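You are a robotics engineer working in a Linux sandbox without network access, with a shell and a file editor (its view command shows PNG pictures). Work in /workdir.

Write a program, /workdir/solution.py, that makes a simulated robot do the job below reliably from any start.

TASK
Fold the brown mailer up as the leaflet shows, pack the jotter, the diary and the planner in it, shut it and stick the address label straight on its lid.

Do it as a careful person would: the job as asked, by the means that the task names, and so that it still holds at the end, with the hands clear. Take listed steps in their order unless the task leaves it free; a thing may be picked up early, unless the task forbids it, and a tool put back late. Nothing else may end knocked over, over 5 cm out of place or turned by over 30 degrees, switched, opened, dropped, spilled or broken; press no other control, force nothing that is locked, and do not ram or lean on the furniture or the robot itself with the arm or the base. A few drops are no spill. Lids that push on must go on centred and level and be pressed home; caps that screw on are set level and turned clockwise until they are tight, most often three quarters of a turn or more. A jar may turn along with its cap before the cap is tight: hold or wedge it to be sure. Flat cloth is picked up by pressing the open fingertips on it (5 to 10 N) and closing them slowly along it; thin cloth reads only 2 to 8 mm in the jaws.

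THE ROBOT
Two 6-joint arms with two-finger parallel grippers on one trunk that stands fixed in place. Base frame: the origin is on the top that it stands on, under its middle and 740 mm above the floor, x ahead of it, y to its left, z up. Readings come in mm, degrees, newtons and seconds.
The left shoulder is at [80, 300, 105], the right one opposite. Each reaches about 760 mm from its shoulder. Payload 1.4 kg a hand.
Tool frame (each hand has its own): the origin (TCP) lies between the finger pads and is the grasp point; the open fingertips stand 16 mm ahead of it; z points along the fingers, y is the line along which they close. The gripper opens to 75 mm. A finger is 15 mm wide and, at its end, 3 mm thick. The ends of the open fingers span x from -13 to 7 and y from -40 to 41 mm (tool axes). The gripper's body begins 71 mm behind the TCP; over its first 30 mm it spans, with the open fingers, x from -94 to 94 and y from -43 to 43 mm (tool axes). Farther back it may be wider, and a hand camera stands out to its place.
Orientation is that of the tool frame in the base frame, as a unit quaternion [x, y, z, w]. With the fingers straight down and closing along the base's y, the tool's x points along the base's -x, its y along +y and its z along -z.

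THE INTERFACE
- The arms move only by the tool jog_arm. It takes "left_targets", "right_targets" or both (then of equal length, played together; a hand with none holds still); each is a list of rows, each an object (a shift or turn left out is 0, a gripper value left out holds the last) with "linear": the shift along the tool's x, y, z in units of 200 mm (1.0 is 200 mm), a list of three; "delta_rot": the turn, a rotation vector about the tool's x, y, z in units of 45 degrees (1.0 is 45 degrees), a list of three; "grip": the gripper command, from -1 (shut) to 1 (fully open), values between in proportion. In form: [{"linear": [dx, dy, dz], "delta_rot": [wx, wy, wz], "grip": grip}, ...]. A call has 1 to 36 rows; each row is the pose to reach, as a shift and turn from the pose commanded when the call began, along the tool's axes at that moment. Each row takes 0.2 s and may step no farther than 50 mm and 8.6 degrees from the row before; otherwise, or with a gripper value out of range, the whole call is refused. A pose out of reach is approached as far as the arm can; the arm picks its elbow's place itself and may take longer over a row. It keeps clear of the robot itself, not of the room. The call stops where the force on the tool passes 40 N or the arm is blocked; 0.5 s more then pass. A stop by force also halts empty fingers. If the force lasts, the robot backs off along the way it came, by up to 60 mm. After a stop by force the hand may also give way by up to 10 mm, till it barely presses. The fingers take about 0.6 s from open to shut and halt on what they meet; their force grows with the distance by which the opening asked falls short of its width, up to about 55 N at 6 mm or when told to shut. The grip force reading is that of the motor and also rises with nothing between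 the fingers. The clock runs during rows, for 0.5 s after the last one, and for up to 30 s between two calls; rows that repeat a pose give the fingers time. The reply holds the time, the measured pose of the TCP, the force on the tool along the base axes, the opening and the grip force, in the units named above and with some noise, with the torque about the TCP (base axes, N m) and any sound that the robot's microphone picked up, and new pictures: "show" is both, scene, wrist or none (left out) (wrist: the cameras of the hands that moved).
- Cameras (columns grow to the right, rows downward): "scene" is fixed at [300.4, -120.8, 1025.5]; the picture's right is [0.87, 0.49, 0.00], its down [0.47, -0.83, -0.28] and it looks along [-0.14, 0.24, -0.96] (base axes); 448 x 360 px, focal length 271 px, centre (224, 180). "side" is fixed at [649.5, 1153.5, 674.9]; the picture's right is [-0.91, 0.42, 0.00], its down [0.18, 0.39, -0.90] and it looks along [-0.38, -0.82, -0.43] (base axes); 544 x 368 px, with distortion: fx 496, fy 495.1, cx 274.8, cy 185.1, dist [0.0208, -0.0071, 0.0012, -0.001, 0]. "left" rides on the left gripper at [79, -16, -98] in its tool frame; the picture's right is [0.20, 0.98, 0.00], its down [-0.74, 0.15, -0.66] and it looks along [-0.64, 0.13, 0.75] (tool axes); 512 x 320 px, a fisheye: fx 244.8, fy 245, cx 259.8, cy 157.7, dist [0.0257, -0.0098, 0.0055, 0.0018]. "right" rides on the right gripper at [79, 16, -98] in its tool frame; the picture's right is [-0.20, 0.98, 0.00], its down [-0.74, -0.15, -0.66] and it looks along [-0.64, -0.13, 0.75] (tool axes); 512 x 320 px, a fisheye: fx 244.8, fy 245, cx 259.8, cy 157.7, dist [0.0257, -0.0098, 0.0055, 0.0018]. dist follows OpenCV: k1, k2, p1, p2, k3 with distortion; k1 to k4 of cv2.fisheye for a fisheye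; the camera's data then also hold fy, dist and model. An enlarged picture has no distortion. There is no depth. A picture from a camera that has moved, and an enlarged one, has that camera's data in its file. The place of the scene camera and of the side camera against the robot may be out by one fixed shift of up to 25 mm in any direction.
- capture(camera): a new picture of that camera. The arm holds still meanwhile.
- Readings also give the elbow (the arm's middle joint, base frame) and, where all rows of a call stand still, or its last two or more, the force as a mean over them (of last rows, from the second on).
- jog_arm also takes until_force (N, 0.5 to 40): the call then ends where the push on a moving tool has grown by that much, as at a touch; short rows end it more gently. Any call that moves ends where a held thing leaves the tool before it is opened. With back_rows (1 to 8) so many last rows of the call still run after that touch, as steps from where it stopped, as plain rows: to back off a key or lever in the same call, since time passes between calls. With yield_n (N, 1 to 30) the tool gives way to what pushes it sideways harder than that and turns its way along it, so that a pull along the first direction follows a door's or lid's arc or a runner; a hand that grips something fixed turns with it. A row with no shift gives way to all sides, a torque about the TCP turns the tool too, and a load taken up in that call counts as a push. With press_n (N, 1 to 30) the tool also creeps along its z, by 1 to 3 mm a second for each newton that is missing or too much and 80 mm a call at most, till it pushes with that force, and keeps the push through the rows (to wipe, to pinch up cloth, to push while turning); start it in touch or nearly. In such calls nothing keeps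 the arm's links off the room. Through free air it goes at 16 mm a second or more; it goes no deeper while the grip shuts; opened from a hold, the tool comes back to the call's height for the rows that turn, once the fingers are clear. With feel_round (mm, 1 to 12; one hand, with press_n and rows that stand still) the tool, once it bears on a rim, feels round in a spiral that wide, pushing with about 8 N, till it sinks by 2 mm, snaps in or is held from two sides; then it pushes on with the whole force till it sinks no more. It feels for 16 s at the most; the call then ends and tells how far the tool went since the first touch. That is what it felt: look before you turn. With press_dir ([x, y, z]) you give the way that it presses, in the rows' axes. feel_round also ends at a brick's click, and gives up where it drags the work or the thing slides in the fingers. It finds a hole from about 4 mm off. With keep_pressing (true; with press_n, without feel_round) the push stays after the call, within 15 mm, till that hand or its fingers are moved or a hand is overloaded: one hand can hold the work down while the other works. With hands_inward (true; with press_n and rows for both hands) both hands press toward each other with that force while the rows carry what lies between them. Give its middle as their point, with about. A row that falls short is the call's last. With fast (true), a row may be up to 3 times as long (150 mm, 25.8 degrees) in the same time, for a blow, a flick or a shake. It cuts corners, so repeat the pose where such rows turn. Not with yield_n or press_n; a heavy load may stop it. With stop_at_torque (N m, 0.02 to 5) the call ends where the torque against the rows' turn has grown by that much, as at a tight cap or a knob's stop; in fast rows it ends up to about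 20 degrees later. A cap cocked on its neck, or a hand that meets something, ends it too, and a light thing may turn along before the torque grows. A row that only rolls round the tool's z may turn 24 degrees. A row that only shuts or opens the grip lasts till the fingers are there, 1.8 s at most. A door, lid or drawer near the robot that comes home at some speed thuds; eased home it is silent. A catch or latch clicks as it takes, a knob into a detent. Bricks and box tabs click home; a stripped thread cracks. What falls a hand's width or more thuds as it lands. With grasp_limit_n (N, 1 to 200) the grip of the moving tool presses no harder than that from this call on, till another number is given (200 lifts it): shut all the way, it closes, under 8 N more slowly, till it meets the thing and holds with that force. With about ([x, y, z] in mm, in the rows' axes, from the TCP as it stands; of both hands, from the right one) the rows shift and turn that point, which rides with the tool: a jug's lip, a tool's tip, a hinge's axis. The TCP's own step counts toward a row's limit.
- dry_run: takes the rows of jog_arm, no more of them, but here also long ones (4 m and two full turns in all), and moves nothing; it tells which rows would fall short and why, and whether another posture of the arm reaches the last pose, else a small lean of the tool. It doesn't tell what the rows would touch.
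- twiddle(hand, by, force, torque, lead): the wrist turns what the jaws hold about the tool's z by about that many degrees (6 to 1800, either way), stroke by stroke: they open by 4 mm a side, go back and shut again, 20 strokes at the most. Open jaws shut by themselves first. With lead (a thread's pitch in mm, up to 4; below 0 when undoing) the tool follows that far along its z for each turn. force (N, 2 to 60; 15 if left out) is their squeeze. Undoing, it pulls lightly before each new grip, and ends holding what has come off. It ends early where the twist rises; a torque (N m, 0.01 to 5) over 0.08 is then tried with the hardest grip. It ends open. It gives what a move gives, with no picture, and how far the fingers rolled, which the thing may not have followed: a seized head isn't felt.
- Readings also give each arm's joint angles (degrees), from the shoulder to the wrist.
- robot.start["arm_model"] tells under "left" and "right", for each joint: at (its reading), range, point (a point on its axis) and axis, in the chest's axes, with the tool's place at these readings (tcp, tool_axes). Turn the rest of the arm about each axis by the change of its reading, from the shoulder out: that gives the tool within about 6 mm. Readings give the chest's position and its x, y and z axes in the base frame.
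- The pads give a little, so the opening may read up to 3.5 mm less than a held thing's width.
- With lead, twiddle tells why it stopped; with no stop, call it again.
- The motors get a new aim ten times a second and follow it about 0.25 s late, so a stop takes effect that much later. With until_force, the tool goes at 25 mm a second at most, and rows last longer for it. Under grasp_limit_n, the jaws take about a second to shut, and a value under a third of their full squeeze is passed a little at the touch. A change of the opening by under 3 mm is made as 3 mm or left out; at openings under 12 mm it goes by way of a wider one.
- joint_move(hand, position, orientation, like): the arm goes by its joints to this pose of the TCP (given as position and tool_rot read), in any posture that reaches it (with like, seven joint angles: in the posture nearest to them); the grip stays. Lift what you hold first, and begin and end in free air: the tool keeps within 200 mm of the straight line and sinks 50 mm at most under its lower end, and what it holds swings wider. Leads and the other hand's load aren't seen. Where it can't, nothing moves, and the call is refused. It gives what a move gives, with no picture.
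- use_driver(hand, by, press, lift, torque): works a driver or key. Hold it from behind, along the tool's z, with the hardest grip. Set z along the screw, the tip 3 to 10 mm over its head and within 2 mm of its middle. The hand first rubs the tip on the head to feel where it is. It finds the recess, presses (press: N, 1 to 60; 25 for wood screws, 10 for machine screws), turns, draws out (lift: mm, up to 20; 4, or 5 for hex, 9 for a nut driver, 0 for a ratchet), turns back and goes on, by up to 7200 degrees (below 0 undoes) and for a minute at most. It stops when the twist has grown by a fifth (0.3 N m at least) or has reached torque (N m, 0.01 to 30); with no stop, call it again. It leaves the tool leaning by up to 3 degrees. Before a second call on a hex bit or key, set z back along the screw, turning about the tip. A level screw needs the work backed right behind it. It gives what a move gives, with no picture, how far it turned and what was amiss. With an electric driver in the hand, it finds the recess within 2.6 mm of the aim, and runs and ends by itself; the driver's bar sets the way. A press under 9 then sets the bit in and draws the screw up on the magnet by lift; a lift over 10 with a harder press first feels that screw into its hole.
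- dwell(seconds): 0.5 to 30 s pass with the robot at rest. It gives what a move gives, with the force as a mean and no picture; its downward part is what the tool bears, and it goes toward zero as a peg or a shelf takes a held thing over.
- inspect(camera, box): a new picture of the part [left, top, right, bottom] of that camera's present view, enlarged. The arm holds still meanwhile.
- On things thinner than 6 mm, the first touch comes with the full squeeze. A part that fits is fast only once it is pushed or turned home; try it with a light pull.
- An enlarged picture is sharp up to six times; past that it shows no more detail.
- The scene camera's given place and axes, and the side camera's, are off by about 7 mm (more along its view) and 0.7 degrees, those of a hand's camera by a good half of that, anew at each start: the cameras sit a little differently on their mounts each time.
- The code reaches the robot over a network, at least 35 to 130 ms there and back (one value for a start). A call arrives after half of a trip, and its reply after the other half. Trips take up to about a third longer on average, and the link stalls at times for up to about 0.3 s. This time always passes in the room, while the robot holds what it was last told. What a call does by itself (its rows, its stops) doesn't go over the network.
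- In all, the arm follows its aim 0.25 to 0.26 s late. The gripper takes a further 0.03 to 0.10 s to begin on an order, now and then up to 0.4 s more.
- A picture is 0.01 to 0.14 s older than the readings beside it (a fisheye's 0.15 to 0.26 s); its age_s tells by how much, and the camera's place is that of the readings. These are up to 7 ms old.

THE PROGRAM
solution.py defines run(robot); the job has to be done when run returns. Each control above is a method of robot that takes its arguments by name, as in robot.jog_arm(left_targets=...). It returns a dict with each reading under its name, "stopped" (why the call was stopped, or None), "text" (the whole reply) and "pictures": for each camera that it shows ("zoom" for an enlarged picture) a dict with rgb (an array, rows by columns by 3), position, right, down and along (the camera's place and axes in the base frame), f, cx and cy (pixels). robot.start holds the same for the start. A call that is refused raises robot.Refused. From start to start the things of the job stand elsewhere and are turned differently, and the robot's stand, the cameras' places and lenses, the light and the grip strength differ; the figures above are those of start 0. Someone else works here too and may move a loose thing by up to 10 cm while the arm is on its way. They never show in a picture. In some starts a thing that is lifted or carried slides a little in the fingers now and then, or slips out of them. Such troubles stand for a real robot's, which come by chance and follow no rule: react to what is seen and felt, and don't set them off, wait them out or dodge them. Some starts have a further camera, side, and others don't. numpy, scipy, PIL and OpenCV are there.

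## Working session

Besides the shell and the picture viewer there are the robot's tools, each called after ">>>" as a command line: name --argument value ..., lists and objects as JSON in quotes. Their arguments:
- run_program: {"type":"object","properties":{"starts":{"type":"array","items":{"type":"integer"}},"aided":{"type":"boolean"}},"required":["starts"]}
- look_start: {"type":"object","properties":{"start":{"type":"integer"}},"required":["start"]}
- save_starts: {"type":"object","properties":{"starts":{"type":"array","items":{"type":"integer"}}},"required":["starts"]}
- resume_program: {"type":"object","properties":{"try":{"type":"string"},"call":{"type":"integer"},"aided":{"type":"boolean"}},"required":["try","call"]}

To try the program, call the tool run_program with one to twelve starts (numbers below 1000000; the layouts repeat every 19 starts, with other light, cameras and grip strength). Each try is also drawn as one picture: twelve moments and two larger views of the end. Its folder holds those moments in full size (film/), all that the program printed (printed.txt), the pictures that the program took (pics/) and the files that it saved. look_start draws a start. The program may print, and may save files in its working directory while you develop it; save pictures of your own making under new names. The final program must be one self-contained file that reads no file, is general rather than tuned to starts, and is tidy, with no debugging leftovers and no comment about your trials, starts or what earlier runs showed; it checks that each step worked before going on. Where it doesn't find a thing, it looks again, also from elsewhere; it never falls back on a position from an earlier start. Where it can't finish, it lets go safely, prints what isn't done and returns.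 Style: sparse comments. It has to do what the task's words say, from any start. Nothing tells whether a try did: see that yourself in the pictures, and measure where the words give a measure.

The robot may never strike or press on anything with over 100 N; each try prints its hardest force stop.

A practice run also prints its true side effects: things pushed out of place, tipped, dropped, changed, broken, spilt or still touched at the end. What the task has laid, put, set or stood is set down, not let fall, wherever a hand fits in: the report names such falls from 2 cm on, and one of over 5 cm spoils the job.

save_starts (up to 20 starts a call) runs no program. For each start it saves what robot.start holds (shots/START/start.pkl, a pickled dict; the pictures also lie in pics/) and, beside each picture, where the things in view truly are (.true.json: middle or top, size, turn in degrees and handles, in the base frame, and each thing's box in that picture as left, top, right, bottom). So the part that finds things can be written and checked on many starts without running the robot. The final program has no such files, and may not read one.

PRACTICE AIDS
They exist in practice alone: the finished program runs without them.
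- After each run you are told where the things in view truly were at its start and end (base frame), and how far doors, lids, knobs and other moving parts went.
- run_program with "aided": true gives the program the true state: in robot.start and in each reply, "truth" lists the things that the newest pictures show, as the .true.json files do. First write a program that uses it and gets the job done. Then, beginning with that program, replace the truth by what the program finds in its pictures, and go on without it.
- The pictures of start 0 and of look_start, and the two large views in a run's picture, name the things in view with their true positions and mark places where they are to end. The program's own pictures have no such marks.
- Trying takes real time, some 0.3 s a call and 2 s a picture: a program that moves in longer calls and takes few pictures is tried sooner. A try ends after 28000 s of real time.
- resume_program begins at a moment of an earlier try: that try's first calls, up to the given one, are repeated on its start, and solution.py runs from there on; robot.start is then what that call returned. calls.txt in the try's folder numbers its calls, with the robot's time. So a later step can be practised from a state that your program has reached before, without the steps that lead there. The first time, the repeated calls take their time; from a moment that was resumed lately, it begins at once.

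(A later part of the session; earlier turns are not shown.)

>>> run_program --starts '[168,169,170,171,172,173,174,175,176,177,178,179]' --aided true

```text
start 168: the program ran to its end; ended at 1397 s after 526 calls; force stops 0; side effects: none; picture: runs/089_start168/film.png
truly, at the start (base frame, mm): brown mailer middle [215.0, 157.0, 2.0], turned 88.0 degrees; jotter middle [292.0, -185.0, 8.0], turned 91.0 degrees; brown mailer inside top [211.0, 157.0, 3.0], turned 88.0 degrees; diary middle [171.0, -195.0, 8.0], turned 84.0 degrees; planner middle [55.0, -119.0, 8.0], turned 73.0 degrees; address label middle [317.0, 451.0, 75.0], turned 78.0 degrees; brown mailer right front ear middle [310.0, 274.0, 2.0], turned to -0.0 degrees (shut 90.0, open 0.0); spare roller middle [258.0, -350.0, 17.0], turned 90.0 degrees; brown mailer front wall middle [306.0, 153.0, 2.0], turned to 0.0 degrees (shut 90.0, open 0.0); brown mailer right outer wall middle [220.0, 288.0, 2.0], turned to -0.0 degrees (shut 90.0, open 0.0); brown mailer right wall top middle [222.0, 324.0, 2.0], turned to 0.0 degrees (shut 90.0, open 0.0); brown mailer right inner wall middle [223.0, 359.0, 2.0], turned to 0.0 degrees (shut 90.0, open 0.0); label feeder middle [275.0, 459.0, 38.0], turned 78.0 degrees; nylon spacer middle [198.0, -500.0, 122.0], turned 90.0 degrees; worn roller middle [198.0, -500.0, 99.0], turned 90.0 degrees; spindle nut middle [198.0, -500.0, 191.0], turned 90.0 degrees
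truly, at the end (base frame, mm): brown mailer middle [236.0, 102.0, 2.0], turned 145.0 degrees; jotter middle [240.0, 107.0, 11.0], turned 58.0 degrees; brown mailer inside top [234.0, 99.0, 3.0], turned 145.0 degrees; diary middle [237.0, 105.0, 26.0], turned -124.0 degrees; planner middle [235.0, 107.0, 42.0], turned 54.0 degrees; address label middle [236.0, 103.0, 66.0], turned -35.0 degrees; label feeder middle [275.0, 459.0, 38.0], turned 78.0 degrees; spare roller middle [258.0, -350.0, 17.0], turned 90.0 degrees; nylon spacer middle [198.0, -500.0, 122.0], turned 90.0 degrees; worn roller middle [198.0, -500.0, 99.0], turned 90.0 degrees; brown mailer left wall top middle [314.0, 48.0, 67.0], turned to 80.8 degrees (shut 90.0, open 0.0); brown mailer left back ear middle [296.0, 21.0, 32.0], turned to 89.5 degrees (shut 90.0, open 0.0); brown mailer left outer wall middle [317.0, 46.0, 34.0], turned to 89.6 degrees (shut 90.0, open 0.0); rubber roller middle [198.0, -500.0, 53.0], turned 90.0 degrees; brown mailer left inner wall middle [311.0, 50.0, 36.0], turned to 98.5 degrees (shut 90.0, open 0.0); brown mailer left lid wing middle [303.0, 55.0, 41.0], turned to 103.0 degrees (shut 90.0, open 0.0)
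truly, parts that move: brown mailer right front ear turns from 90 (shut) to 0 (open) degrees: -0 at the start, -31 to 163.3 on the way, 89.5 at the end; brown mailer front wall turns from 90 (shut) to 0 (open) degrees: 0 at the start, 0 to 149.1 on the way, 89.3 at the end; brown mailer right outer wall turns from 90 (shut) to 0 (open) degrees: -0 at the start, -0.1 to 90.6 on the way, 89.6 at the end; brown mailer right wall top turns from 90 (shut) to 0 (open) degrees: 0 at the start, 0 to 81.2 on the way, 81.2 at the end; brown mailer right inner wall turns from 90 (shut) to 0 (open) degrees: 0 at the start, 0 to 105.5 on the way, 98.1 at the end; brown mailer left inner wall turns from 90 (shut) to 0 (open) degrees: 0 at the start, 0 to 99.7 on the way, 98.5 at the end; brown mailer left front ear turns from 90 (shut) to 0 (open) degrees: -0 at the start, -31 to 165.3 on the way, 89.5 at the end; brown mailer right back ear turns from 90 (shut) to 0 (open) degrees: 0 at the start, -14.1 to 165.2 on the way, 89.6 at the end

start 169: the program ran to its end; ended at 1658 s after 602 calls; force stops 1, the hardest at 49 N; side effects: none; picture: runs/089_start169/film.png
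truly, at the start (base frame, mm): brown mailer middle [219.0, 159.0, 2.0], turned 95.0 degrees; jotter middle [280.0, -141.0, 8.0], turned 99.0 degrees; brown mailer inside top [215.0, 159.0, 3.0], turned 95.0 degrees; diary middle [164.0, -113.0, 8.0], turned 58.0 degrees; planner middle [12.0, -161.0, 8.0], turned 81.0 degrees; address label middle [240.0, 514.0, 75.0], turned 90.0 degrees; brown mailer right front ear middle [297.0, 288.0, 2.0], turned to -0.0 degrees (shut 90.0, open 0.0); brown mailer front wall middle [310.0, 167.0, 2.0], turned to 0.0 degrees (shut 90.0, open 0.0); spare roller middle [208.0, -300.0, 17.0], turned 90.0 degrees; brown mailer right outer wall middle [207.0, 289.0, 2.0], turned to -0.0 degrees (shut 90.0, open 0.0); brown mailer right wall top middle [204.0, 325.0, 2.0], turned to 0.0 degrees (shut 90.0, open 0.0); brown mailer right inner wall middle [200.0, 360.0, 2.0], turned to 0.0 degrees (shut 90.0, open 0.0); rubber roller middle [148.0, -450.0, 145.0], turned 90.0 degrees; brown mailer left front ear middle [320.0, 47.0, 2.0], turned to -0.0 degrees (shut 90.0, open 0.0); worn roller middle [148.0, -450.0, 99.0], turned 90.0 degrees; steel collar middle [148.0, -450.0, 167.0], turned 90.0 degrees
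truly, at the end (base frame, mm): brown mailer middle [228.0, 103.0, 2.0], turned 148.0 degrees; jotter middle [223.0, 110.0, 11.0], turned 59.0 degrees; brown mailer inside top [226.0, 100.0, 3.0], turned 148.0 degrees; diary middle [229.0, 106.0, 26.0], turned 60.0 degrees; planner middle [229.0, 105.0, 42.0], turned 59.0 degrees; address label middle [230.0, 104.0, 66.0], turned -32.0 degrees; label feeder middle [197.0, 514.0, 38.0], turned 90.0 degrees; spare roller middle [208.0, -300.0, 17.0], turned 90.0 degrees; spindle nut middle [148.0, -450.0, 191.0], turned 90.0 degrees; bronze bush middle [148.0, -450.0, 178.0], turned 90.0 degrees; steel collar middle [148.0, -450.0, 167.0], turned 90.0 degrees; rubber roller middle [148.0, -450.0, 145.0], turned 90.0 degrees; brown mailer left back ear middle [292.0, 26.0, 32.0], turned to 89.6 degrees (shut 90.0, open 0.0); brown mailer left wall top middle [309.0, 53.0, 67.0], turned to 80.9 degrees (shut 90.0, open 0.0); worn roller middle [148.0, -450.0, 99.0], turned 90.0 degrees; brown mailer left outer wall middle [312.0, 51.0, 34.0], turned to 89.6 degrees (shut 90.0, open 0.0)
truly, parts that move: brown mailer right front ear turns from 90 (shut) to 0 (open) degrees: -0 at the start, -34.1 to 162.2 on the way, 89.5 at the end; brown mailer front wall turns from 90 (shut) to 0 (open) degrees: 0 at the start, 0 to 149.7 on the way, 89.4 at the end; brown mailer right outer wall turns from 90 (shut) to 0 (open) degrees: -0 at the start, -0.1 to 90.6 on the way, 89.6 at the end; brown mailer right wall top turns from 90 (shut) to 0 (open) degrees: 0 at the start, 0 to 83.2 on the way, 83.2 at the end; brown mailer right inner wall turns from 90 (shut) to 0 (open) degrees: 0 at the start, 0 to 98.9 on the way, 96.1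 at the end; brown mailer left front ear turns from 90 (shut) to 0 (open) degrees: -0 at the start, -34.1 to 163.7 on the way, 89.5 at the end; brown mailer left inner wall turns from 90 (shut) to 0 (open) degrees: 0 at the start, 0 to 100.1 on the way, 98.4 at the end; brown mailer left wall top turns from 90 (shut) to 0 (open) degrees: 0 at the start, -0.1 to 81.4 on the way, 80.9 at the end

start 170: the program ran to its end; ended at 1394 s after 521 calls; force stops 0; side effects: none; picture: runs/089_start170/film.png
truly, at the start (base frame, mm): brown mailer middle [234.0, 171.0, 2.0], turned 86.0 degrees; jotter middle [255.0, -159.0, 8.0], turned 106.0 degrees; brown mailer inside top [230.0, 171.0, 3.0], turned 86.0 degrees; diary middle [142.0, -140.0, 8.0], turned 112.0 degrees; planner middle [30.0, -107.0, 8.0], turned 93.0 degrees; address label middle [65.0, 536.0, 75.0], turned 104.0 degrees; brown mailer right front ear middle [332.0, 286.0, 2.0], turned to -0.0 degrees (shut 90.0, open 0.0); brown mailer front wall middle [325.0, 165.0, 2.0], turned to 0.0 degrees (shut 90.0, open 0.0); brown mailer right outer wall middle [242.0, 302.0, 2.0], turned to -0.0 degrees (shut 90.0, open 0.0); brown mailer right wall top middle [245.0, 338.0, 2.0], turned to 0.0 degrees (shut 90.0, open 0.0); brown mailer right inner wall middle [247.0, 373.0, 2.0], turned to 0.0 degrees (shut 90.0, open 0.0); spare roller middle [208.0, -300.0, 17.0], turned 90.0 degrees; brown mailer right back ear middle [152.0, 298.0, 2.0], turned to 0.0 degrees (shut 90.0, open 0.0); rubber roller middle [148.0, -450.0, 145.0], turned 90.0 degrees; worn roller middle [148.0, -450.0, 99.0], turned 90.0 degrees; steel collar middle [148.0, -450.0, 167.0], turned 90.0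 degrees
truly, at the end (base frame, mm): brown mailer middle [230.0, 104.0, 2.0], turned 152.0 degrees; jotter middle [229.0, 107.0, 11.0], turned 61.0 degrees; brown mailer inside top [228.0, 100.0, 3.0], turned 152.0 degrees; diary middle [226.0, 106.0, 26.0], turned 62.0 degrees; planner middle [228.0, 106.0, 42.0], turned 62.0 degrees; address label middle [229.0, 101.0, 66.0], turned -30.0 degrees; spare roller middle [208.0, -300.0, 17.0], turned 90.0 degrees; brown mailer left back ear middle [299.0, 31.0, 32.0], turned to 89.5 degrees (shut 90.0, open 0.0); brown mailer left wall top middle [314.0, 59.0, 67.0], turned to 81.4 degrees (shut 90.0, open 0.0); spindle nut middle [148.0, -450.0, 191.0], turned 90.0 degrees; steel collar middle [148.0, -450.0, 167.0], turned 90.0 degrees; rubber roller middle [148.0, -450.0, 145.0], turned 90.0 degrees; brown mailer left outer wall middle [317.0, 58.0, 34.0], turned to 89.6 degrees (shut 90.0, open 0.0); brown mailer left inner wall middle [311.0, 61.0, 36.0], turned to 97.9 degrees (shut 90.0, open 0.0); worn roller middle [148.0, -450.0, 99.0], turned 90.0 degrees; brown mailer left lid wing middle [302.0, 65.0, 41.0], turned to 103.0 degrees (shut 90.0, open 0.0)
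truly, parts that move: brown mailer right front ear turns from 90 (shut) to 0 (open) degrees: -0 at the start, -34.5 to 162.8 on the way, 89.5 at the end; brown mailer front wall turns from 90 (shut) to 0 (open) degrees: 0 at the start, 0 to 149.8 on the way, 89.3 at the end; brown mailer right outer wall turns from 90 (shut) to 0 (open) degrees: -0 at the start, -0 to 90.6 on the way, 89.6 at the end; brown mailer right wall top turns from 90 (shut) to 0 (open) degrees: 0 at the start, 0 to 83.6 on the way, 83.6 at the end; brown mailer right inner wall turns from 90 (shut) to 0 (open) degrees: 0 at the start, 0 to 104.7 on the way, 95.8 at the end; brown mailer right back ear turns from 90 (shut) to 0 (open) degrees: 0 at the start, -13.9 to 164.5 on the way, 89.5 at the end; brown mailer left inner wall turns from 90 (shut) to 0 (open) degrees: 0 at the start, 0 to 100.3 on the way, 97.9 at the end; brown mailer left front ear turns from 90 (shut) to 0 (open) degrees: -0 at the start, -34.5 to 163.1 on the way, 89.5 at the end

start 171: the program ran to its end; ended at 1561 s after 548 calls; force stops 0; side effects: none; picture: runs/089_start171/film.png
truly, at the start (base frame, mm): brown mailer middle [207.0, 160.0, 2.0], turned 93.0 degrees; jotter middle [252.0, -154.0, 8.0], turned 119.0 degrees; brown mailer inside top [203.0, 160.0, 3.0], turned 93.0 degrees; diary middle [135.0, -105.0, 8.0], turned 88.0 degrees; planner middle [26.0, -101.0, 8.0], turned 79.0 degrees; address label middle [49.0, 506.0, 75.0], turned 91.0 degrees; brown mailer right front ear middle [290.0, 286.0, 2.0], turned to -0.0 degrees (shut 90.0, open 0.0); brown mailer front wall middle [298.0, 165.0, 2.0], turned to 0.0 degrees (shut 90.0, open 0.0); spare roller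 middle [208.0, -300.0, 17.0], turned 90.0 degrees; brown mailer right outer wall middle [200.0, 291.0, 2.0], turned to -0.0 degrees (shut 90.0, open 0.0); brown mailer right wall top middle [198.0, 327.0, 2.0], turned to 0.0 degrees (shut 90.0, open 0.0); brown mailer right inner wall middle [196.0, 362.0, 2.0], turned to 0.0 degrees (shut 90.0, open 0.0); nylon spacer middle [148.0, -450.0, 122.0], turned 90.0 degrees; rubber roller middle [148.0, -450.0, 145.0], turned 90.0 degrees; worn roller middle [148.0, -450.0, 99.0], turned 90.0 degrees; nylon spacer middle [148.0, -450.0, 76.0], turned 90.0 degrees
truly, at the end (base frame, mm): brown mailer middle [242.0, 99.0, 2.0], turned 148.0 degrees; jotter middle [241.0, 104.0, 11.0], turned 64.0 degrees; brown mailer inside top [240.0, 96.0, 3.0], turned 148.0 degrees; diary middle [244.0, 101.0, 26.0], turned -122.0 degrees; planner middle [245.0, 101.0, 42.0], turned 58.0 degrees; address label middle [243.0, 97.0, 67.0], turned -32.0 degrees; spare roller middle [208.0, -300.0, 17.0], turned 90.0 degrees; brown mailer left back ear middle [306.0, 22.0, 32.0], turned to 89.5 degrees (shut 90.0, open 0.0); brown mailer left wall top middle [323.0, 49.0, 67.0], turned to 81.1 degrees (shut 90.0, open 0.0); rubber roller middle [148.0, -450.0, 145.0], turned 90.0 degrees; nylon spacer middle [148.0, -450.0, 122.0], turned 90.0 degrees; brown mailer left outer wall middle [326.0, 47.0, 34.0], turned to 89.6 degrees (shut 90.0, open 0.0); worn roller middle [148.0, -450.0, 99.0], turned 90.0 degrees; brown mailer left inner wall middle [320.0, 51.0, 36.0], turned to 98.2 degrees (shut 90.0, open 0.0); nylon spacer middle [148.0, -450.0, 76.0], turned 90.0 degrees; brown mailer left lid wing middle [311.0, 55.0, 41.0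], turned to 103.1 degrees (shut 90.0, open 0.0)
truly, parts that move: brown mailer right front ear turns from 90 (shut) to 0 (open) degrees: -0 at the start, -34 to 163 on the way, 89.5 at the end; brown mailer front wall turns from 90 (shut) to 0 (open) degrees: 0 at the start, 0 to 149.7 on the way, 89.4 at the end; brown mailer right outer wall turns from 90 (shut) to 0 (open) degrees: -0 at the start, -0 to 90.6 on the way, 89.6 at the end; brown mailer right wall top turns from 90 (shut) to 0 (open) degrees: 0 at the start, 0 to 83.1 on the way, 82.9 at the end; brown mailer right inner wall turns from 90 (shut) to 0 (open) degrees: 0 at the start, 0 to 109.3 on the way, 96.4 at the end; brown mailer left inner wall turns from 90 (shut) to 0 (open) degrees: 0 at the start, 0 to 110.8 on the way, 98.2 at the end; brown mailer left wall top turns from 90 (shut) to 0 (open) degrees: 0 at the start, -0.1 to 81.3 on the way, 81.1 at the end; brown mailer left front ear turns from 90 (shut) to 0 (open) degrees: -0 at the start, -34 to 163.4 on the way, 89.5 at the end
EXC

start 172: the program ran to its end; ended at 1370 s after 510 calls; force stops 0; side effects: none; picture: runs/089_start172/film.png
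truly, at the start (base frame, mm): brown mailer middle [240.0, 153.0, 2.0], turned 84.0 degrees; jotter middle [303.0, -129.0, 8.0], turned 105.0 degrees; brown mailer inside top [236.0, 154.0, 3.0], turned 84.0 degrees; diary middle [193.0, -196.0, 8.0], turned 93.0 degrees; planner middle [83.0, -112.0, 8.0], turned 106.0 degrees; address label middle [217.0, 475.0, 75.0], turned 107.0 degrees; brown mailer right front ear middle [341.0, 265.0, 2.0], turned to -0.0 degrees (shut 90.0, open 0.0); spare roller middle [258.0, -350.0, 17.0], turned 90.0 degrees; brown mailer right wall top middle [256.0, 319.0, 2.0], turned to 0.0 degrees (shut 90.0, open 0.0); brown mailer right outer wall middle [253.0, 284.0, 2.0], turned to -0.0 degrees (shut 90.0, open 0.0); brown mailer right inner wall middle [259.0, 354.0, 2.0], turned to 0.0 degrees (shut 90.0, open 0.0); brown mailer front wall middle [331.0, 144.0, 2.0], turned to 0.0 degrees (shut 90.0, open 0.0); brown mailer right back ear middle [162.0, 283.0, 2.0], turned to 0.0 degrees (shut 90.0, open 0.0); nylon spacer middle [198.0, -500.0, 122.0], turned 90.0 degrees; rubber roller middle [198.0, -500.0, 145.0], turned 90.0 degrees; worn roller middle [198.0, -500.0, 99.0], turned 90.0 degrees
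truly, at the end (base frame, mm): brown mailer middle [237.0, 99.0, 2.0], turned 146.0 degrees; jotter middle [238.0, 103.0, 11.0], turned 61.0 degrees; brown mailer inside top [235.0, 96.0, 3.0], turned 146.0 degrees; diary middle [241.0, 104.0, 26.0], turned 58.0 degrees; planner middle [235.0, 103.0, 42.0], turned 57.0 degrees; address label middle [238.0, 101.0, 66.0], turned -34.0 degrees; spare roller middle [258.0, -350.0, 17.0], turned 90.0 degrees; label feeder middle [176.0, 462.0, 38.0], turned 107.0 degrees; spindle nut middle [198.0, -500.0, 191.0], turned 90.0 degrees; bronze bush middle [198.0, -500.0, 178.0], turned 90.0 degrees; steel collar middle [198.0, -500.0, 167.0], turned 90.0 degrees; rubber roller middle [198.0, -500.0, 145.0], turned 90.0 degrees; nylon spacer middle [198.0, -500.0, 122.0], turned 90.0 degrees; brown mailer left wall top middle [316.0, 46.0, 67.0], turned to 82.8 degrees (shut 90.0, open 0.0); brown mailer left back ear middle [298.0, 19.0, 32.0], turned to 89.5 degrees (shut 90.0, open 0.0); worn roller middle [198.0, -500.0, 99.0], turned 90.0 degrees
truly, parts that move: brown mailer right front ear turns from 90 (shut) to 0 (open) degrees: -0 at the start, -31.1 to 170 on the way, 89.5 at the end; brown mailer right wall top turns from 90 (shut) to 0 (open) degrees: 0 at the start, 0 to 81.4 on the way, 81.4 at the end; brown mailer right outer wall turns from 90 (shut) to 0 (open) degrees: -0 at the start, -0 to 90.6 on the way, 89.6 at the end; brown mailer right inner wall turns from 90 (shut) to 0 (open) degrees: 0 at the start, 0 to 110.2 on the way, 97.9 at the end; brown mailer front wall turns from 90 (shut) to 0 (open) degrees: 0 at the start, 0 to 149.1 on the way, 89.4 at the end; brown mailer right back ear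 turns from 90 (shut) to 0 (open) degrees: 0 at the start, -14.2 to 163.8 on the way, 89.5 at the end; brown mailer left inner wall turns from 90 (shut) to 0 (open) degrees: 0 at the start, -0.1 to 108.6 on the way, 96.5 at the end; brown mailer left front ear turns from 90 (shut) to 0 (open) degrees: -0 at the start, -31.1 to 163.6 on the way, 89.5 at the end

start 173: the program ran to its end; ended at 1473 s after 538 calls; force stops 0; side effects: none; picture: runs/089_start173/film.png
truly, at the start (base frame, mm): brown mailer middle [249.0, 128.0, 2.0], turned 118.0 degrees; jotter middle [296.0, -147.0, 8.0], turned 74.0 degrees; brown mailer inside top [246.0, 127.0, 3.0], turned 118.0 degrees; diary middle [179.0, -147.0, 8.0], turned 99.0 degrees; planner middle [71.0, -163.0, 8.0], turned 81.0 degrees; address label middle [236.0, 465.0, 75.0], turned 100.0 degrees; brown mailer right front ear middle [272.0, 278.0, 2.0], turned to -0.0 degrees (shut 90.0, open 0.0); brown mailer front wall middle [330.0, 171.0, 2.0], turned to 0.0 degrees (shut 90.0, open 0.0); spare roller middle [258.0, -350.0, 17.0], turned 90.0 degrees; brown mailer right outer wall middle [188.0, 244.0, 2.0], turned to -0.0 degrees (shut 90.0, open 0.0); brown mailer right wall top middle [171.0, 276.0, 2.0], turned to 0.0 degrees (shut 90.0, open 0.0); brown mailer left front ear middle [385.0, 63.0, 2.0], turned to -0.0 degrees (shut 90.0, open 0.0); brown mailer right inner wall middle [155.0, 307.0, 2.0], turned to 0.0 degrees (shut 90.0, open 0.0); label feeder middle [194.0, 458.0, 38.0], turned 100.0 degrees; nylon spacer middle [198.0, -500.0, 122.0], turned 90.0 degrees; brown mailer left inner wall middle [343.0, -50.0, 2.0], turned to 0.0 degrees (shut 90.0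, open 0.0)
truly, at the end (base frame, mm): brown mailer middle [236.0, 105.0, 2.0], turned 146.0 degrees; jotter middle [236.0, 109.0, 11.0], turned 56.0 degrees; brown mailer inside top [234.0, 102.0, 3.0], turned 146.0 degrees; diary middle [241.0, 107.0, 26.0], turned -123.0 degrees; planner middle [235.0, 106.0, 42.0], turned 56.0 degrees; address label middle [242.0, 107.0, 66.0], turned -33.0 degrees; spare roller middle [258.0, -350.0, 17.0], turned 90.0 degrees; label feeder middle [194.0, 458.0, 38.0], turned 100.0 degrees; spindle nut middle [198.0, -500.0, 191.0], turned 90.0 degrees; bronze bush middle [198.0, -500.0, 178.0], turned 90.0 degrees; steel collar middle [198.0, -500.0, 167.0], turned 90.0 degrees; rubber roller middle [198.0, -500.0, 145.0], turned 90.0 degrees; nylon spacer middle [198.0, -500.0, 122.0], turned 90.0 degrees; worn roller middle [198.0, -500.0, 99.0], turned 90.0 degrees; nylon spacer middle [198.0, -500.0, 76.0], turned 90.0 degrees; brown mailer left wall top middle [315.0, 51.0, 67.0], turned to 82.0 degrees (shut 90.0, open 0.0)
truly, parts that move: brown mailer right front ear turns from 90 (shut) to 0 (open) degrees: -0 at the start, -37.3 to 161.3 on the way, 89.5 at the end; brown mailer front wall turns from 90 (shut) to 0 (open) degrees: 0 at the start, 0 to 150.5 on the way, 89.3 at the end; brown mailer right outer wall turns from 90 (shut) to 0 (open) degrees: -0 at the start, -0.1 to 90.6 on the way, 89.6 at the end; brown mailer right wall top turns from 90 (shut) to 0 (open) degrees: 0 at the start, 0 to 82.7 on the way, 82.7 at the end; brown mailer left front ear turns from 90 (shut) to 0 (open) degrees: -0 at the start, -37.3 to 160.6 on the way, 89.5 at the end; brown mailer right inner wall turns from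 90 (shut) to 0 (open) degrees: 0 at the start, 0 to 111.1 on the way, 96.7 at the end; brown mailer left inner wall turns from 90 (shut) to 0 (open) degrees: 0 at the start, 0 to 99.5 on the way, 97.3 at the end; brown mailer left outer wall turns from 90 (shut) to 0 (open) degrees: -0 at the start, -0 to 90.6 on the way, 89.6 at the end

start 174: the program ran to its end; ended at 1442 s after 521 calls; force stops 0; side effects: none; picture: runs/089_start174/film.png
truly, at the start (base frame, mm): brown mailer middle [256.0, 107.0, 2.0], turned 91.0 degrees; jotter middle [296.0, -214.0, 8.0], turned 100.0 degrees; brown mailer inside top [252.0, 107.0, 3.0], turned 91.0 degrees; diary middle [177.0, -162.0, 8.0], turned 73.0 degrees; planner middle [56.0, -124.0, 8.0], turned 72.0 degrees; address label middle [224.0, 481.0, 75.0], turned 107.0 degrees; brown mailer right front ear middle [344.0, 229.0, 2.0], turned to -0.0 degrees (shut 90.0, open 0.0); spare roller middle [258.0, -350.0, 17.0], turned 90.0 degrees; brown mailer right inner wall middle [253.0, 309.0, 2.0], turned to 0.0 degrees (shut 90.0, open 0.0); brown mailer right wall top middle [254.0, 274.0, 2.0], turned to 0.0 degrees (shut 90.0, open 0.0); brown mailer right outer wall middle [254.0, 238.0, 2.0], turned to -0.0 degrees (shut 90.0, open 0.0); brown mailer front wall middle [347.0, 108.0, 2.0], turned to 0.0 degrees (shut 90.0, open 0.0); brown mailer right back ear middle [164.0, 226.0, 2.0], turned to 0.0 degrees (shut 90.0, open 0.0); brown mailer left inner wall middle [259.0, -95.0, 2.0], turned to 0.0 degrees (shut 90.0, open 0.0); nylon spacer middle [198.0, -500.0, 122.0], turned 90.0 degrees; rubber roller middle [198.0, -500.0, 145.0], turned 90.0 degrees
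truly, at the end (base frame, mm): brown mailer middle [237.0, 100.0, 2.0], turned 146.0 degrees; jotter middle [238.0, 106.0, 11.0], turned 57.0 degrees; brown mailer inside top [234.0, 96.0, 3.0], turned 146.0 degrees; diary middle [242.0, 102.0, 26.0], turned -124.0 degrees; planner middle [240.0, 104.0, 42.0], turned -123.0 degrees; address label middle [239.0, 99.0, 66.0], turned -33.0 degrees; spare roller middle [258.0, -350.0, 17.0], turned 90.0 degrees; label feeder middle [183.0, 469.0, 38.0], turned 107.0 degrees; spindle nut middle [198.0, -500.0, 191.0], turned 90.0 degrees; bronze bush middle [198.0, -500.0, 178.0], turned 90.0 degrees; steel collar middle [198.0, -500.0, 167.0], turned 90.0 degrees; rubber roller middle [198.0, -500.0, 145.0], turned 90.0 degrees; nylon spacer middle [198.0, -500.0, 122.0], turned 90.0 degrees; worn roller middle [198.0, -500.0, 99.0], turned 90.0 degrees; brown mailer left wall top middle [316.0, 47.0, 67.0], turned to 79.9 degrees (shut 90.0, open 0.0); brown mailer left back ear middle [298.0, 20.0, 32.0], turned to 89.5 degrees (shut 90.0, open 0.0)
truly, parts that move: brown mailer right front ear turns from 90 (shut) to 0 (open) degrees: -0 at the start, -32.7 to 156.5 on the way, 89.5 at the end; brown mailer right inner wall turns from 90 (shut) to 0 (open) degrees: 0 at the start, 0 to 106.8 on the way, 96 at the end; brown mailer right wall top turns from 90 (shut) to 0 (open) degrees: 0 at the start, 0 to 83.3 on the way, 83.3 at the end; brown mailer right outer wall turns from 90 (shut) to 0 (open) degrees: -0 at the start, -0 to 90.5 on the way, 89.6 at the end; brown mailer front wall turns from 90 (shut) to 0 (open) degrees: 0 at the start, 0 to 149.4 on the way, 89.3 at the end; brown mailer right back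 ear turns from 90 (shut) to 0 (open) degrees: 0 at the start, -14.2 to 158.3 on the way, 89.5 at the end; brown mailer left inner wall turns from 90 (shut) to 0 (open) degrees: 0 at the start, 0 to 110.6 on the way, 99.3 at the end; brown mailer left wall top turns from 90 (shut) to 0 (open) degrees: 0 at the start, -0.1 to 81.2 on the way, 79.9 at the end

start 175: the program ran to its end; ended at 1490 s after 539 calls; force stops 0; side effects: none; picture: runs/089_start175/film.png
truly, at the start (base frame, mm): brown mailer middle [182.0, 125.0, 2.0], turned 100.0 degrees; jotter middle [239.0, -173.0, 8.0], turned 91.0 degrees; brown mailer inside top [178.0, 124.0, 3.0], turned 100.0 degrees; diary middle [135.0, -195.0, 8.0], turned 86.0 degrees; planner middle [5.0, -100.0, 8.0], turned 99.0 degrees; address label middle [235.0, 454.0, 75.0], turned 83.0 degrees; brown mailer right front ear middle [249.0, 260.0, 2.0], turned to -0.0 degrees (shut 90.0, open 0.0); spare roller middle [208.0, -350.0, 17.0], turned 90.0 degrees; brown mailer front wall middle [271.0, 141.0, 2.0], turned to 0.0 degrees (shut 90.0, open 0.0); brown mailer right outer wall middle [158.0, 254.0, 2.0], turned to -0.0 degrees (shut 90.0, open 0.0); label feeder middle [192.0, 460.0, 38.0], turned 83.0 degrees; brown mailer left inner wall middle [217.0, -74.0, 2.0], turned to 0.0 degrees (shut 90.0, open 0.0); brown mailer left front ear middle [292.0, 21.0, 2.0], turned to -0.0 degrees (shut 90.0, open 0.0); rubber roller middle [148.0, -500.0, 145.0], turned 90.0 degrees; worn roller middle [148.0, -500.0, 99.0], turned 90.0 degrees; spindle nut middle [148.0, -500.0, 191.0], turned 90.0 degrees
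truly, at the end (base frame, mm): brown mailer middle [245.0, 99.0, 2.0], turned 149.0 degrees; jotter middle [242.0, 108.0, 11.0], turned 60.0 degrees; brown mailer inside top [243.0, 96.0, 3.0], turned 149.0 degrees; diary middle [248.0, 103.0, 26.0], turned 61.0 degrees; planner middle [248.0, 102.0, 42.0], turned 60.0 degrees; address label middle [246.0, 102.0, 66.0], turned -31.0 degrees; label feeder middle [192.0, 460.0, 38.0], turned 83.0 degrees; spare roller middle [208.0, -350.0, 17.0], turned 90.0 degrees; brown mailer left back ear middle [310.0, 23.0, 32.0], turned to 89.5 degrees (shut 90.0, open 0.0); brown mailer left wall top middle [327.0, 50.0, 67.0], turned to 82.6 degrees (shut 90.0, open 0.0); brown mailer left outer wall middle [330.0, 48.0, 34.0], turned to 89.6 degrees (shut 90.0, open 0.0); brown mailer left inner wall middle [324.0, 52.0, 35.0], turned to 96.7 degrees (shut 90.0, open 0.0); brown mailer left lid wing middle [315.0, 57.0, 41.0], turned to 103.0 degrees (shut 90.0, open 0.0); spindle nut middle [148.0, -500.0, 191.0], turned 90.0 degrees; steel collar middle [148.0, -500.0, 167.0], turned 90.0 degrees; rubber roller middle [148.0, -500.0, 145.0], turned 90.0 degrees
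truly, parts that move: brown mailer right front ear turns from 90 (shut) to 0 (open) degrees: -0 at the start, -31 to 163.7 on the way, 89.5 at the end; brown mailer front wall turns from 90 (shut) to 0 (open) degrees: 0 at the start, 0 to 149.1 on the way, 89.3 at the end; brown mailer right outer wall turns from 90 (shut) to 0 (open) degrees: -0 at the start, -0.1 to 90.5 on the way, 89.6 at the end; brown mailer left inner wall turns from 90 (shut) to 0 (open) degrees: 0 at the start, 0 to 107 on the way, 96.7 at the end; brown mailer left front ear turns from 90 (shut) to 0 (open) degrees: -0 at the start, -31 to 160.1 on the way, 89.5 at the end; brown mailer left wall top turns from 90 (shut) to 0 (open) degrees: 0 at the start, -0.1 to 82.6 on the way, 82.6 at the end; brown mailer left outer wall turns from 90 (shut) to 0 (open) degrees: -0 at the start, -0 to 90.6 on the way, 89.6 at the end; brown mailer back wall turns from 90 (shut) to 0 (open) degrees: -0 at the start, -1.4 to 148.2 on the way, 91 at the end

start 176: the program ran to its end; ended at 1403 s after 503 calls; force stops 0; side effects: none; picture: runs/089_start176/film.png
truly, at the start (base frame, mm): brown mailer middle [212.0, 170.0, 2.0], turned 85.0 degrees; jotter middle [317.0, -94.0, 8.0], turned 109.0 degrees; brown mailer inside top [208.0, 170.0, 3.0], turned 85.0 degrees; diary middle [195.0, -138.0, 8.0], turned 87.0 degrees; planner middle [74.0, -103.0, 8.0], turned 85.0 degrees; address label middle [176.0, 510.0, 75.0], turned 111.0 degrees; brown mailer right front ear middle [313.0, 283.0, 2.0], turned to -0.0 degrees (shut 90.0, open 0.0); spare roller middle [258.0, -300.0, 17.0], turned 90.0 degrees; brown mailer front wall middle [303.0, 162.0, 2.0],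 turned to 0.0 degrees (shut 90.0, open 0.0); brown mailer right outer wall middle [224.0, 300.0, 2.0], turned to -0.0 degrees (shut 90.0, open 0.0); brown mailer right wall top middle [227.0, 336.0, 2.0], turned to 0.0 degrees (shut 90.0, open 0.0); brown mailer right inner wall middle [230.0, 371.0, 2.0], turned to 0.0 degrees (shut 90.0, open 0.0); rubber roller middle [198.0, -450.0, 145.0], turned 90.0 degrees; worn roller middle [198.0, -450.0, 99.0], turned 90.0 degrees; steel collar middle [198.0, -450.0, 167.0], turned 90.0 degrees; bronze bush middle [198.0, -450.0, 178.0], turned 90.0 degrees
truly, at the end (base frame, mm): brown mailer middle [230.0, 105.0, 2.0], turned 147.0 degrees; jotter middle [230.0, 111.0, 11.0], turned 57.0 degrees; brown mailer inside top [228.0, 102.0, 3.0], turned 147.0 degrees; diary middle [229.0, 110.0, 26.0], turned 57.0 degrees; planner middle [231.0, 110.0, 42.0], turned 57.0 degrees; address label middle [234.0, 105.0, 66.0], turned -33.0 degrees; spare roller middle [258.0, -300.0, 17.0], turned 90.0 degrees; spindle nut middle [198.0, -450.0, 191.0], turned 90.0 degrees; bronze bush middle [198.0, -450.0, 178.0], turned 90.0 degrees; steel collar middle [198.0, -450.0, 167.0], turned 90.0 degrees; rubber roller middle [198.0, -450.0, 145.0], turned 90.0 degrees; worn roller middle [198.0, -450.0, 99.0], turned 90.0 degrees; nylon spacer middle [198.0, -450.0, 76.0], turned 90.0 degrees; rubber roller middle [198.0, -450.0, 53.0], turned 90.0 degrees; label feeder middle [136.0, 495.0, 38.0], turned 111.0 degrees; brown mailer left back ear middle [292.0, 27.0, 32.0], turned to 89.5 degrees (shut 90.0, open 0.0)
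truly, parts that move: brown mailer right front ear turns from 90 (shut) to 0 (open) degrees: -0 at the start, -32.8 to 160.9 on the way, 89.5 at the end; brown mailer front wall turns from 90 (shut) to 0 (open) degrees: 0 at the start, 0 to 149.4 on the way, 89.3 at the end; brown mailer right outer wall turns from 90 (shut) to 0 (open) degrees: -0 at the start, -0.1 to 90.6 on the way, 89.6 at the end; brown mailer right wall top turns from 90 (shut) to 0 (open) degrees: 0 at the start, 0 to 83.4 on the way, 83.4 at the end; brown mailer right inner wall turns from 90 (shut) to 0 (open) degrees: 0 at the start, 0 to 108.1 on the way, 96 at the end; brown mailer left front ear turns from 90 (shut) to 0 (open) degrees: -0 at the start, -32.8 to 160.3 on the way, 89.5 at the end; brown mailer left outer wall turns from 90 (shut) to 0 (open) degrees: -0 at the start, -0 to 90.5 on the way, 89.6 at the end; brown mailer left wall top turns from 90 (shut) to 0 (open) degrees: 0 at the start, -0.1 to 81.8 on the way, 81.2 at the end

start 177: the program ran to its end; ended at 1456 s after 543 calls; force stops 0; side effects: none; picture: runs/089_start177/film.png
truly, at the start (base frame, mm): brown mailer middle [216.0, 123.0, 2.0], turned 119.0 degrees; jotter middle [300.0, -150.0, 8.0], turned 106.0 degrees; brown mailer inside top [212.0, 121.0, 3.0], turned 119.0 degrees; diary middle [176.0, -170.0, 8.0], turned 88.0 degrees; planner middle [64.0, -151.0, 8.0], turned 82.0 degrees; address label middle [332.0, 460.0, 75.0], turned 85.0 degrees; spare roller middle [258.0, -350.0, 17.0], turned 90.0 degrees; brown mailer front wall middle [295.0, 168.0, 2.0], turned to 0.0 degrees (shut 90.0, open 0.0); brown mailer right front ear middle [235.0, 273.0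, 2.0], turned to -0.0 degrees (shut 90.0, open 0.0); label feeder middle [289.0, 464.0, 38.0], turned 85.0 degrees; brown mailer left front ear middle [354.0, 62.0, 2.0], turned to -0.0 degrees (shut 90.0, open 0.0); brown mailer right outer wall middle [151.0, 237.0, 2.0], turned to -0.0 degrees (shut 90.0, open 0.0); rubber roller middle [198.0, -500.0, 145.0], turned 90.0 degrees; worn roller middle [198.0, -500.0, 99.0], turned 90.0 degrees; brown mailer left inner wall middle [315.0, -53.0, 2.0], turned to 0.0 degrees (shut 90.0, open 0.0); rubber roller middle [198.0, -500.0, 53.0], turned 90.0 degrees
truly, at the end (base frame, mm): brown mailer middle [248.0, 100.0, 2.0], turned 146.0 degrees; jotter middle [252.0, 102.0, 11.0], turned 59.0 degrees; brown mailer inside top [246.0, 97.0, 3.0], turned 146.0 degrees; diary middle [250.0, 105.0, 26.0], turned 55.0 degrees; planner middle [246.0, 106.0, 42.0], turned 56.0 degrees; address label middle [248.0, 100.0, 66.0], turned -32.0 degrees; label feeder middle [289.0, 464.0, 38.0], turned 85.0 degrees; spare roller middle [258.0, -350.0, 17.0], turned 90.0 degrees; rubber roller middle [198.0, -500.0, 145.0], turned 90.0 degrees; brown mailer left back ear middle [308.0, 20.0, 32.0], turned to 89.5 degrees (shut 90.0, open 0.0); brown mailer left wall top middle [326.0, 46.0, 67.0], turned to 82.4 degrees (shut 90.0, open 0.0); worn roller middle [198.0, -500.0, 99.0], turned 90.0 degrees; brown mailer left outer wall middle [329.0, 44.0, 34.0], turned to 89.6 degrees (shut 90.0, open 0.0); brown mailer left inner wall middle [323.0, 48.0, 35.0], turned to 96.9 degrees (shut 90.0, open 0.0); rubber roller middle [198.0, -500.0, 53.0], turned 90.0 degrees; brown mailer left lid wing middle [315.0, 53.0, 41.0],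 turned to 103.0 degrees (shut 90.0, open 0.0)
truly, parts that move: brown mailer front wall turns from 90 (shut) to 0 (open) degrees: 0 at the start, 0 to 150.7 on the way, 89.3 at the end; brown mailer right front ear turns from 90 (shut) to 0 (open) degrees: -0 at the start, -38.3 to 163.9 on the way, 89.5 at the end; brown mailer left front ear turns from 90 (shut) to 0 (open) degrees: -0 at the start, -38.3 to 162.8 on the way, 89.5 at the end; brown mailer right outer wall turns from 90 (shut) to 0 (open) degrees: -0 at the start, -0 to 90.6 on the way, 89.6 at the end; brown mailer left inner wall turns from 90 (shut) to 0 (open) degrees: 0 at the start, 0 to 111.8 on the way, 96.9 at the end; brown mailer left wall top turns from 90 (shut) to 0 (open) degrees: 0 at the start, -0.2 to 83.2 on the way, 82.4 at the end; brown mailer left outer wall turns from 90 (shut) to 0 (open) degrees: -0 at the start, -0 to 90.9 on the way, 89.6 at the end; brown mailer left back ear turns from 90 (shut) to 0 (open) degrees: 0 at the start, -26.9 to 164.3 on the way, 89.5 at the end

start 178: the program ran to its end; ended at 1373 s after 502 calls; force stops 0; side effects: none; picture: runs/089_start178/film.png
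truly, at the start (base frame, mm): brown mailer middle [288.0, 221.0, 2.0], turned 89.0 degrees; jotter middle [296.0, -102.0, 8.0], turned 99.0 degrees; brown mailer inside top [284.0, 221.0, 3.0], turned 89.0 degrees; diary middle [126.0, 10.0, 8.0], turned 69.0 degrees; planner middle [162.0, -106.0, 8.0], turned 127.0 degrees; address label middle [135.0, 531.0, 75.0], turned 84.0 degrees; brown mailer right front ear middle [379.0, 341.0, 2.0], turned to -0.0 degrees (shut 90.0, open 0.0); brown mailer front wall middle [379.0, 219.0, 2.0], turned to -0.0 degrees (shut 90.0, open 0.0); brown mailer right outer wall middle [289.0, 352.0, 2.0], turned to -0.0 degrees (shut 90.0, open 0.0); brown mailer right wall top middle [290.0, 388.0, 2.0], turned to 0.0 degrees (shut 90.0, open 0.0); spare roller middle [258.0, -300.0, 17.0], turned 90.0 degrees; brown mailer right inner wall middle [291.0, 423.0, 2.0], turned to 0.0 degrees (shut 90.0, open 0.0); brown mailer left front ear middle [376.0, 98.0, 2.0], turned to -0.0 degrees (shut 90.0, open 0.0); brown mailer right back ear middle [199.0, 343.0, 2.0], turned to 0.0 degrees (shut 90.0, open 0.0); brown mailer back wall middle [196.0, 222.0, 2.0], turned to -0.0 degrees (shut 90.0, open 0.0); rubber roller middle [198.0, -450.0, 145.0], turned 90.0 degrees
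truly, at the end (base frame, mm): brown mailer middle [241.0, 104.0, 2.0], turned 144.0 degrees; jotter middle [246.0, 108.0, 11.0], turned 58.0 degrees; diary middle [241.0, 112.0, 26.0], turned 57.0 degrees; address label middle [237.0, 104.0, 66.0], turned -35.0 degrees; spare roller middle [258.0, -300.0, 17.0], turned 90.0 degrees; rubber roller middle [198.0, -450.0, 145.0], turned 90.0 degrees; worn roller middle [198.0, -450.0, 99.0], turned 90.0 degrees; rubber roller middle [198.0, -450.0, 53.0], turned 90.0 degrees; brown mailer left wall top middle [318.0, 48.0, 67.0], turned to 80.3 degrees (shut 90.0, open 0.0); brown mailer left back ear middle [299.0, 22.0, 32.0], turned to 89.5 degrees (shut 90.0, open 0.0); brown mailer left outer wall middle [320.0, 46.0, 34.0], turned to 89.7 degrees (shut 90.0, open 0.0); brown mailer left inner wall middle [315.0, 50.0, 36.0], turned to 98.9 degrees (shut 90.0, open 0.0); label feeder middle [92.0, 536.0, 38.0], turned 84.0 degrees; brown mailer left lid wing middle [306.0, 56.0, 41.0], turned to 103.0 degrees (shut 90.0, open 0.0); brown mailer left front ear middle [337.0, 75.0, 33.0], turned to 89.5 degrees (shut 90.0, open 0.0)
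truly, parts that move: brown mailer right front ear turns from 90 (shut) to 0 (open) degrees: -0 at the start, -31.5 to 163.1 on the way, 89.5 at the end; brown mailer front wall turns from 90 (shut) to 0 (open) degrees: -0 at the start, -0 to 149.2 on the way, 89.3 at the end; brown mailer right outer wall turns from 90 (shut) to 0 (open) degrees: -0 at the start, -0 to 90.5 on the way, 89.6 at the end; brown mailer right wall top turns from 90 (shut) to 0 (open) degrees: 0 at the start, 0 to 83.2 on the way, 83.1 at the end; brown mailer right inner wall turns from 90 (shut) to 0 (open) degrees: 0 at the start, 0 to 107.3 on the way, 96.2 at the end; brown mailer left front ear turns from 90 (shut) to 0 (open) degrees: -0 at the start, -31.5 to 160.1 on the way, 89.5 at the end; brown mailer right back ear turns from 90 (shut) to 0 (open) degrees: 0 at the start, -13.5 to 157.3 on the way, 89.5 at the end; brown mailer back wall turns from 90 (shut) to 0 (open) degrees: -0 at the start, -1.2 to 148.1 on the way, 91.1 at the end

start 179: the program ran to its end; ended at 1594 s after 577 calls; force stops 0; side effects: none; picture: runs/089_start179/film.png
truly, at the start (base frame, mm): brown mailer middle [193.0, 184.0, 2.0], turned 98.0 degrees; jotter middle [260.0, -97.0, 8.0], turned 101.0 degrees; brown mailer inside top [189.0, 184.0, 3.0], turned 98.0 degrees; diary middle [144.0, -147.0, 8.0], turned 116.0 degrees; planner middle [15.0, -160.0, 8.0], turned 57.0 degrees; address label middle [156.0, 511.0, 75.0], turned 91.0 degrees; brown mailer right front ear middle [265.0, 317.0, 2.0], turned to -0.0 degrees (shut 90.0, open 0.0); brown mailer front wall middle [283.0, 197.0, 2.0], turned to 0.0 degrees (shut 90.0, open 0.0); spare roller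 middle [208.0, -300.0, 17.0], turned 90.0 degrees; brown mailer right outer wall middle [175.0, 314.0, 2.0], turned to -0.0 degrees (shut 90.0, open 0.0); brown mailer right wall top middle [170.0, 350.0, 2.0], turned to 0.0 degrees (shut 90.0, open 0.0); brown mailer left front ear middle [299.0, 77.0, 2.0], turned to -0.0 degrees (shut 90.0, open 0.0); brown mailer right inner wall middle [165.0, 385.0, 2.0], turned to 0.0 degrees (shut 90.0, open 0.0); nylon spacer middle [148.0, -450.0, 122.0], turned 90.0 degrees; rubber roller middle [148.0, -450.0, 145.0], turned 90.0 degrees; worn roller middle [148.0, -450.0, 99.0], turned 90.0 degrees
truly, at the end (base frame, mm): brown mailer middle [236.0, 98.0, 2.0], turned 149.0 degrees; jotter middle [238.0, 104.0, 11.0], turned 59.0 degrees; brown mailer inside top [234.0, 95.0, 3.0], turned 149.0 degrees; diary middle [245.0, 99.0, 26.0], turned 58.0 degrees; planner middle [241.0, 102.0, 42.0], turned -121.0 degrees; address label middle [235.0, 98.0, 66.0], turned -32.0 degrees; spare roller middle [208.0, -300.0, 17.0], turned 90.0 degrees; brown mailer left back ear middle [301.0, 22.0, 32.0], turned to 89.5 degrees (shut 90.0, open 0.0); spindle nut middle [148.0, -450.0, 191.0], turned 90.0 degrees; bronze bush middle [148.0, -450.0, 178.0], turned 90.0 degrees; brown mailer left wall top middle [318.0, 49.0, 67.0], turned to 82.1 degrees (shut 90.0, open 0.0); label feeder middle [114.0, 511.0, 38.0], turned 91.0 degrees; steel collar middle [148.0, -450.0, 167.0], turned 90.0 degrees; rubber roller middle [148.0, -450.0, 145.0], turned 90.0 degrees; nylon spacer middle [148.0, -450.0, 122.0], turned 90.0 degrees; brown mailer left outer wall middle [320.0, 48.0, 34.0], turned to 89.6 degrees (shut 90.0, open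 0.0)
truly, parts that move: brown mailer right front ear turns from 90 (shut) to 0 (open) degrees: -0 at the start, -33.3 to 161.3 on the way, 89.5 at the end; brown mailer front wall turns from 90 (shut) to 0 (open) degrees: 0 at the start, 0 to 149.6 on the way, 89.4 at the end; brown mailer right outer wall turns from 90 (shut) to 0 (open) degrees: -0 at the start, -0.1 to 90.6 on the way, 89.7 at the end; brown mailer right wall top turns from 90 (shut) to 0 (open) degrees: 0 at the start, 0 to 80.4 on the way, 80.4 at the end; brown mailer left front ear turns from 90 (shut) to 0 (open) degrees: -0 at the start, -33.3 to 163.8 on the way, 89.5 at the end; brown mailer right inner wall turns from 90 (shut) to 0 (open) degrees: 0 at the start, 0 to 112.1 on the way, 98.9 at the end; brown mailer left outer wall turns from 90 (shut) to 0 (open) degrees: -0 at the start, -0 to 90.8 on the way, 89.6 at the end; brown mailer back wall turns from 90 (shut) to 0 (open) degrees: -0 at the start, -0.9 to 148.3 on the way, 91 at the end
```

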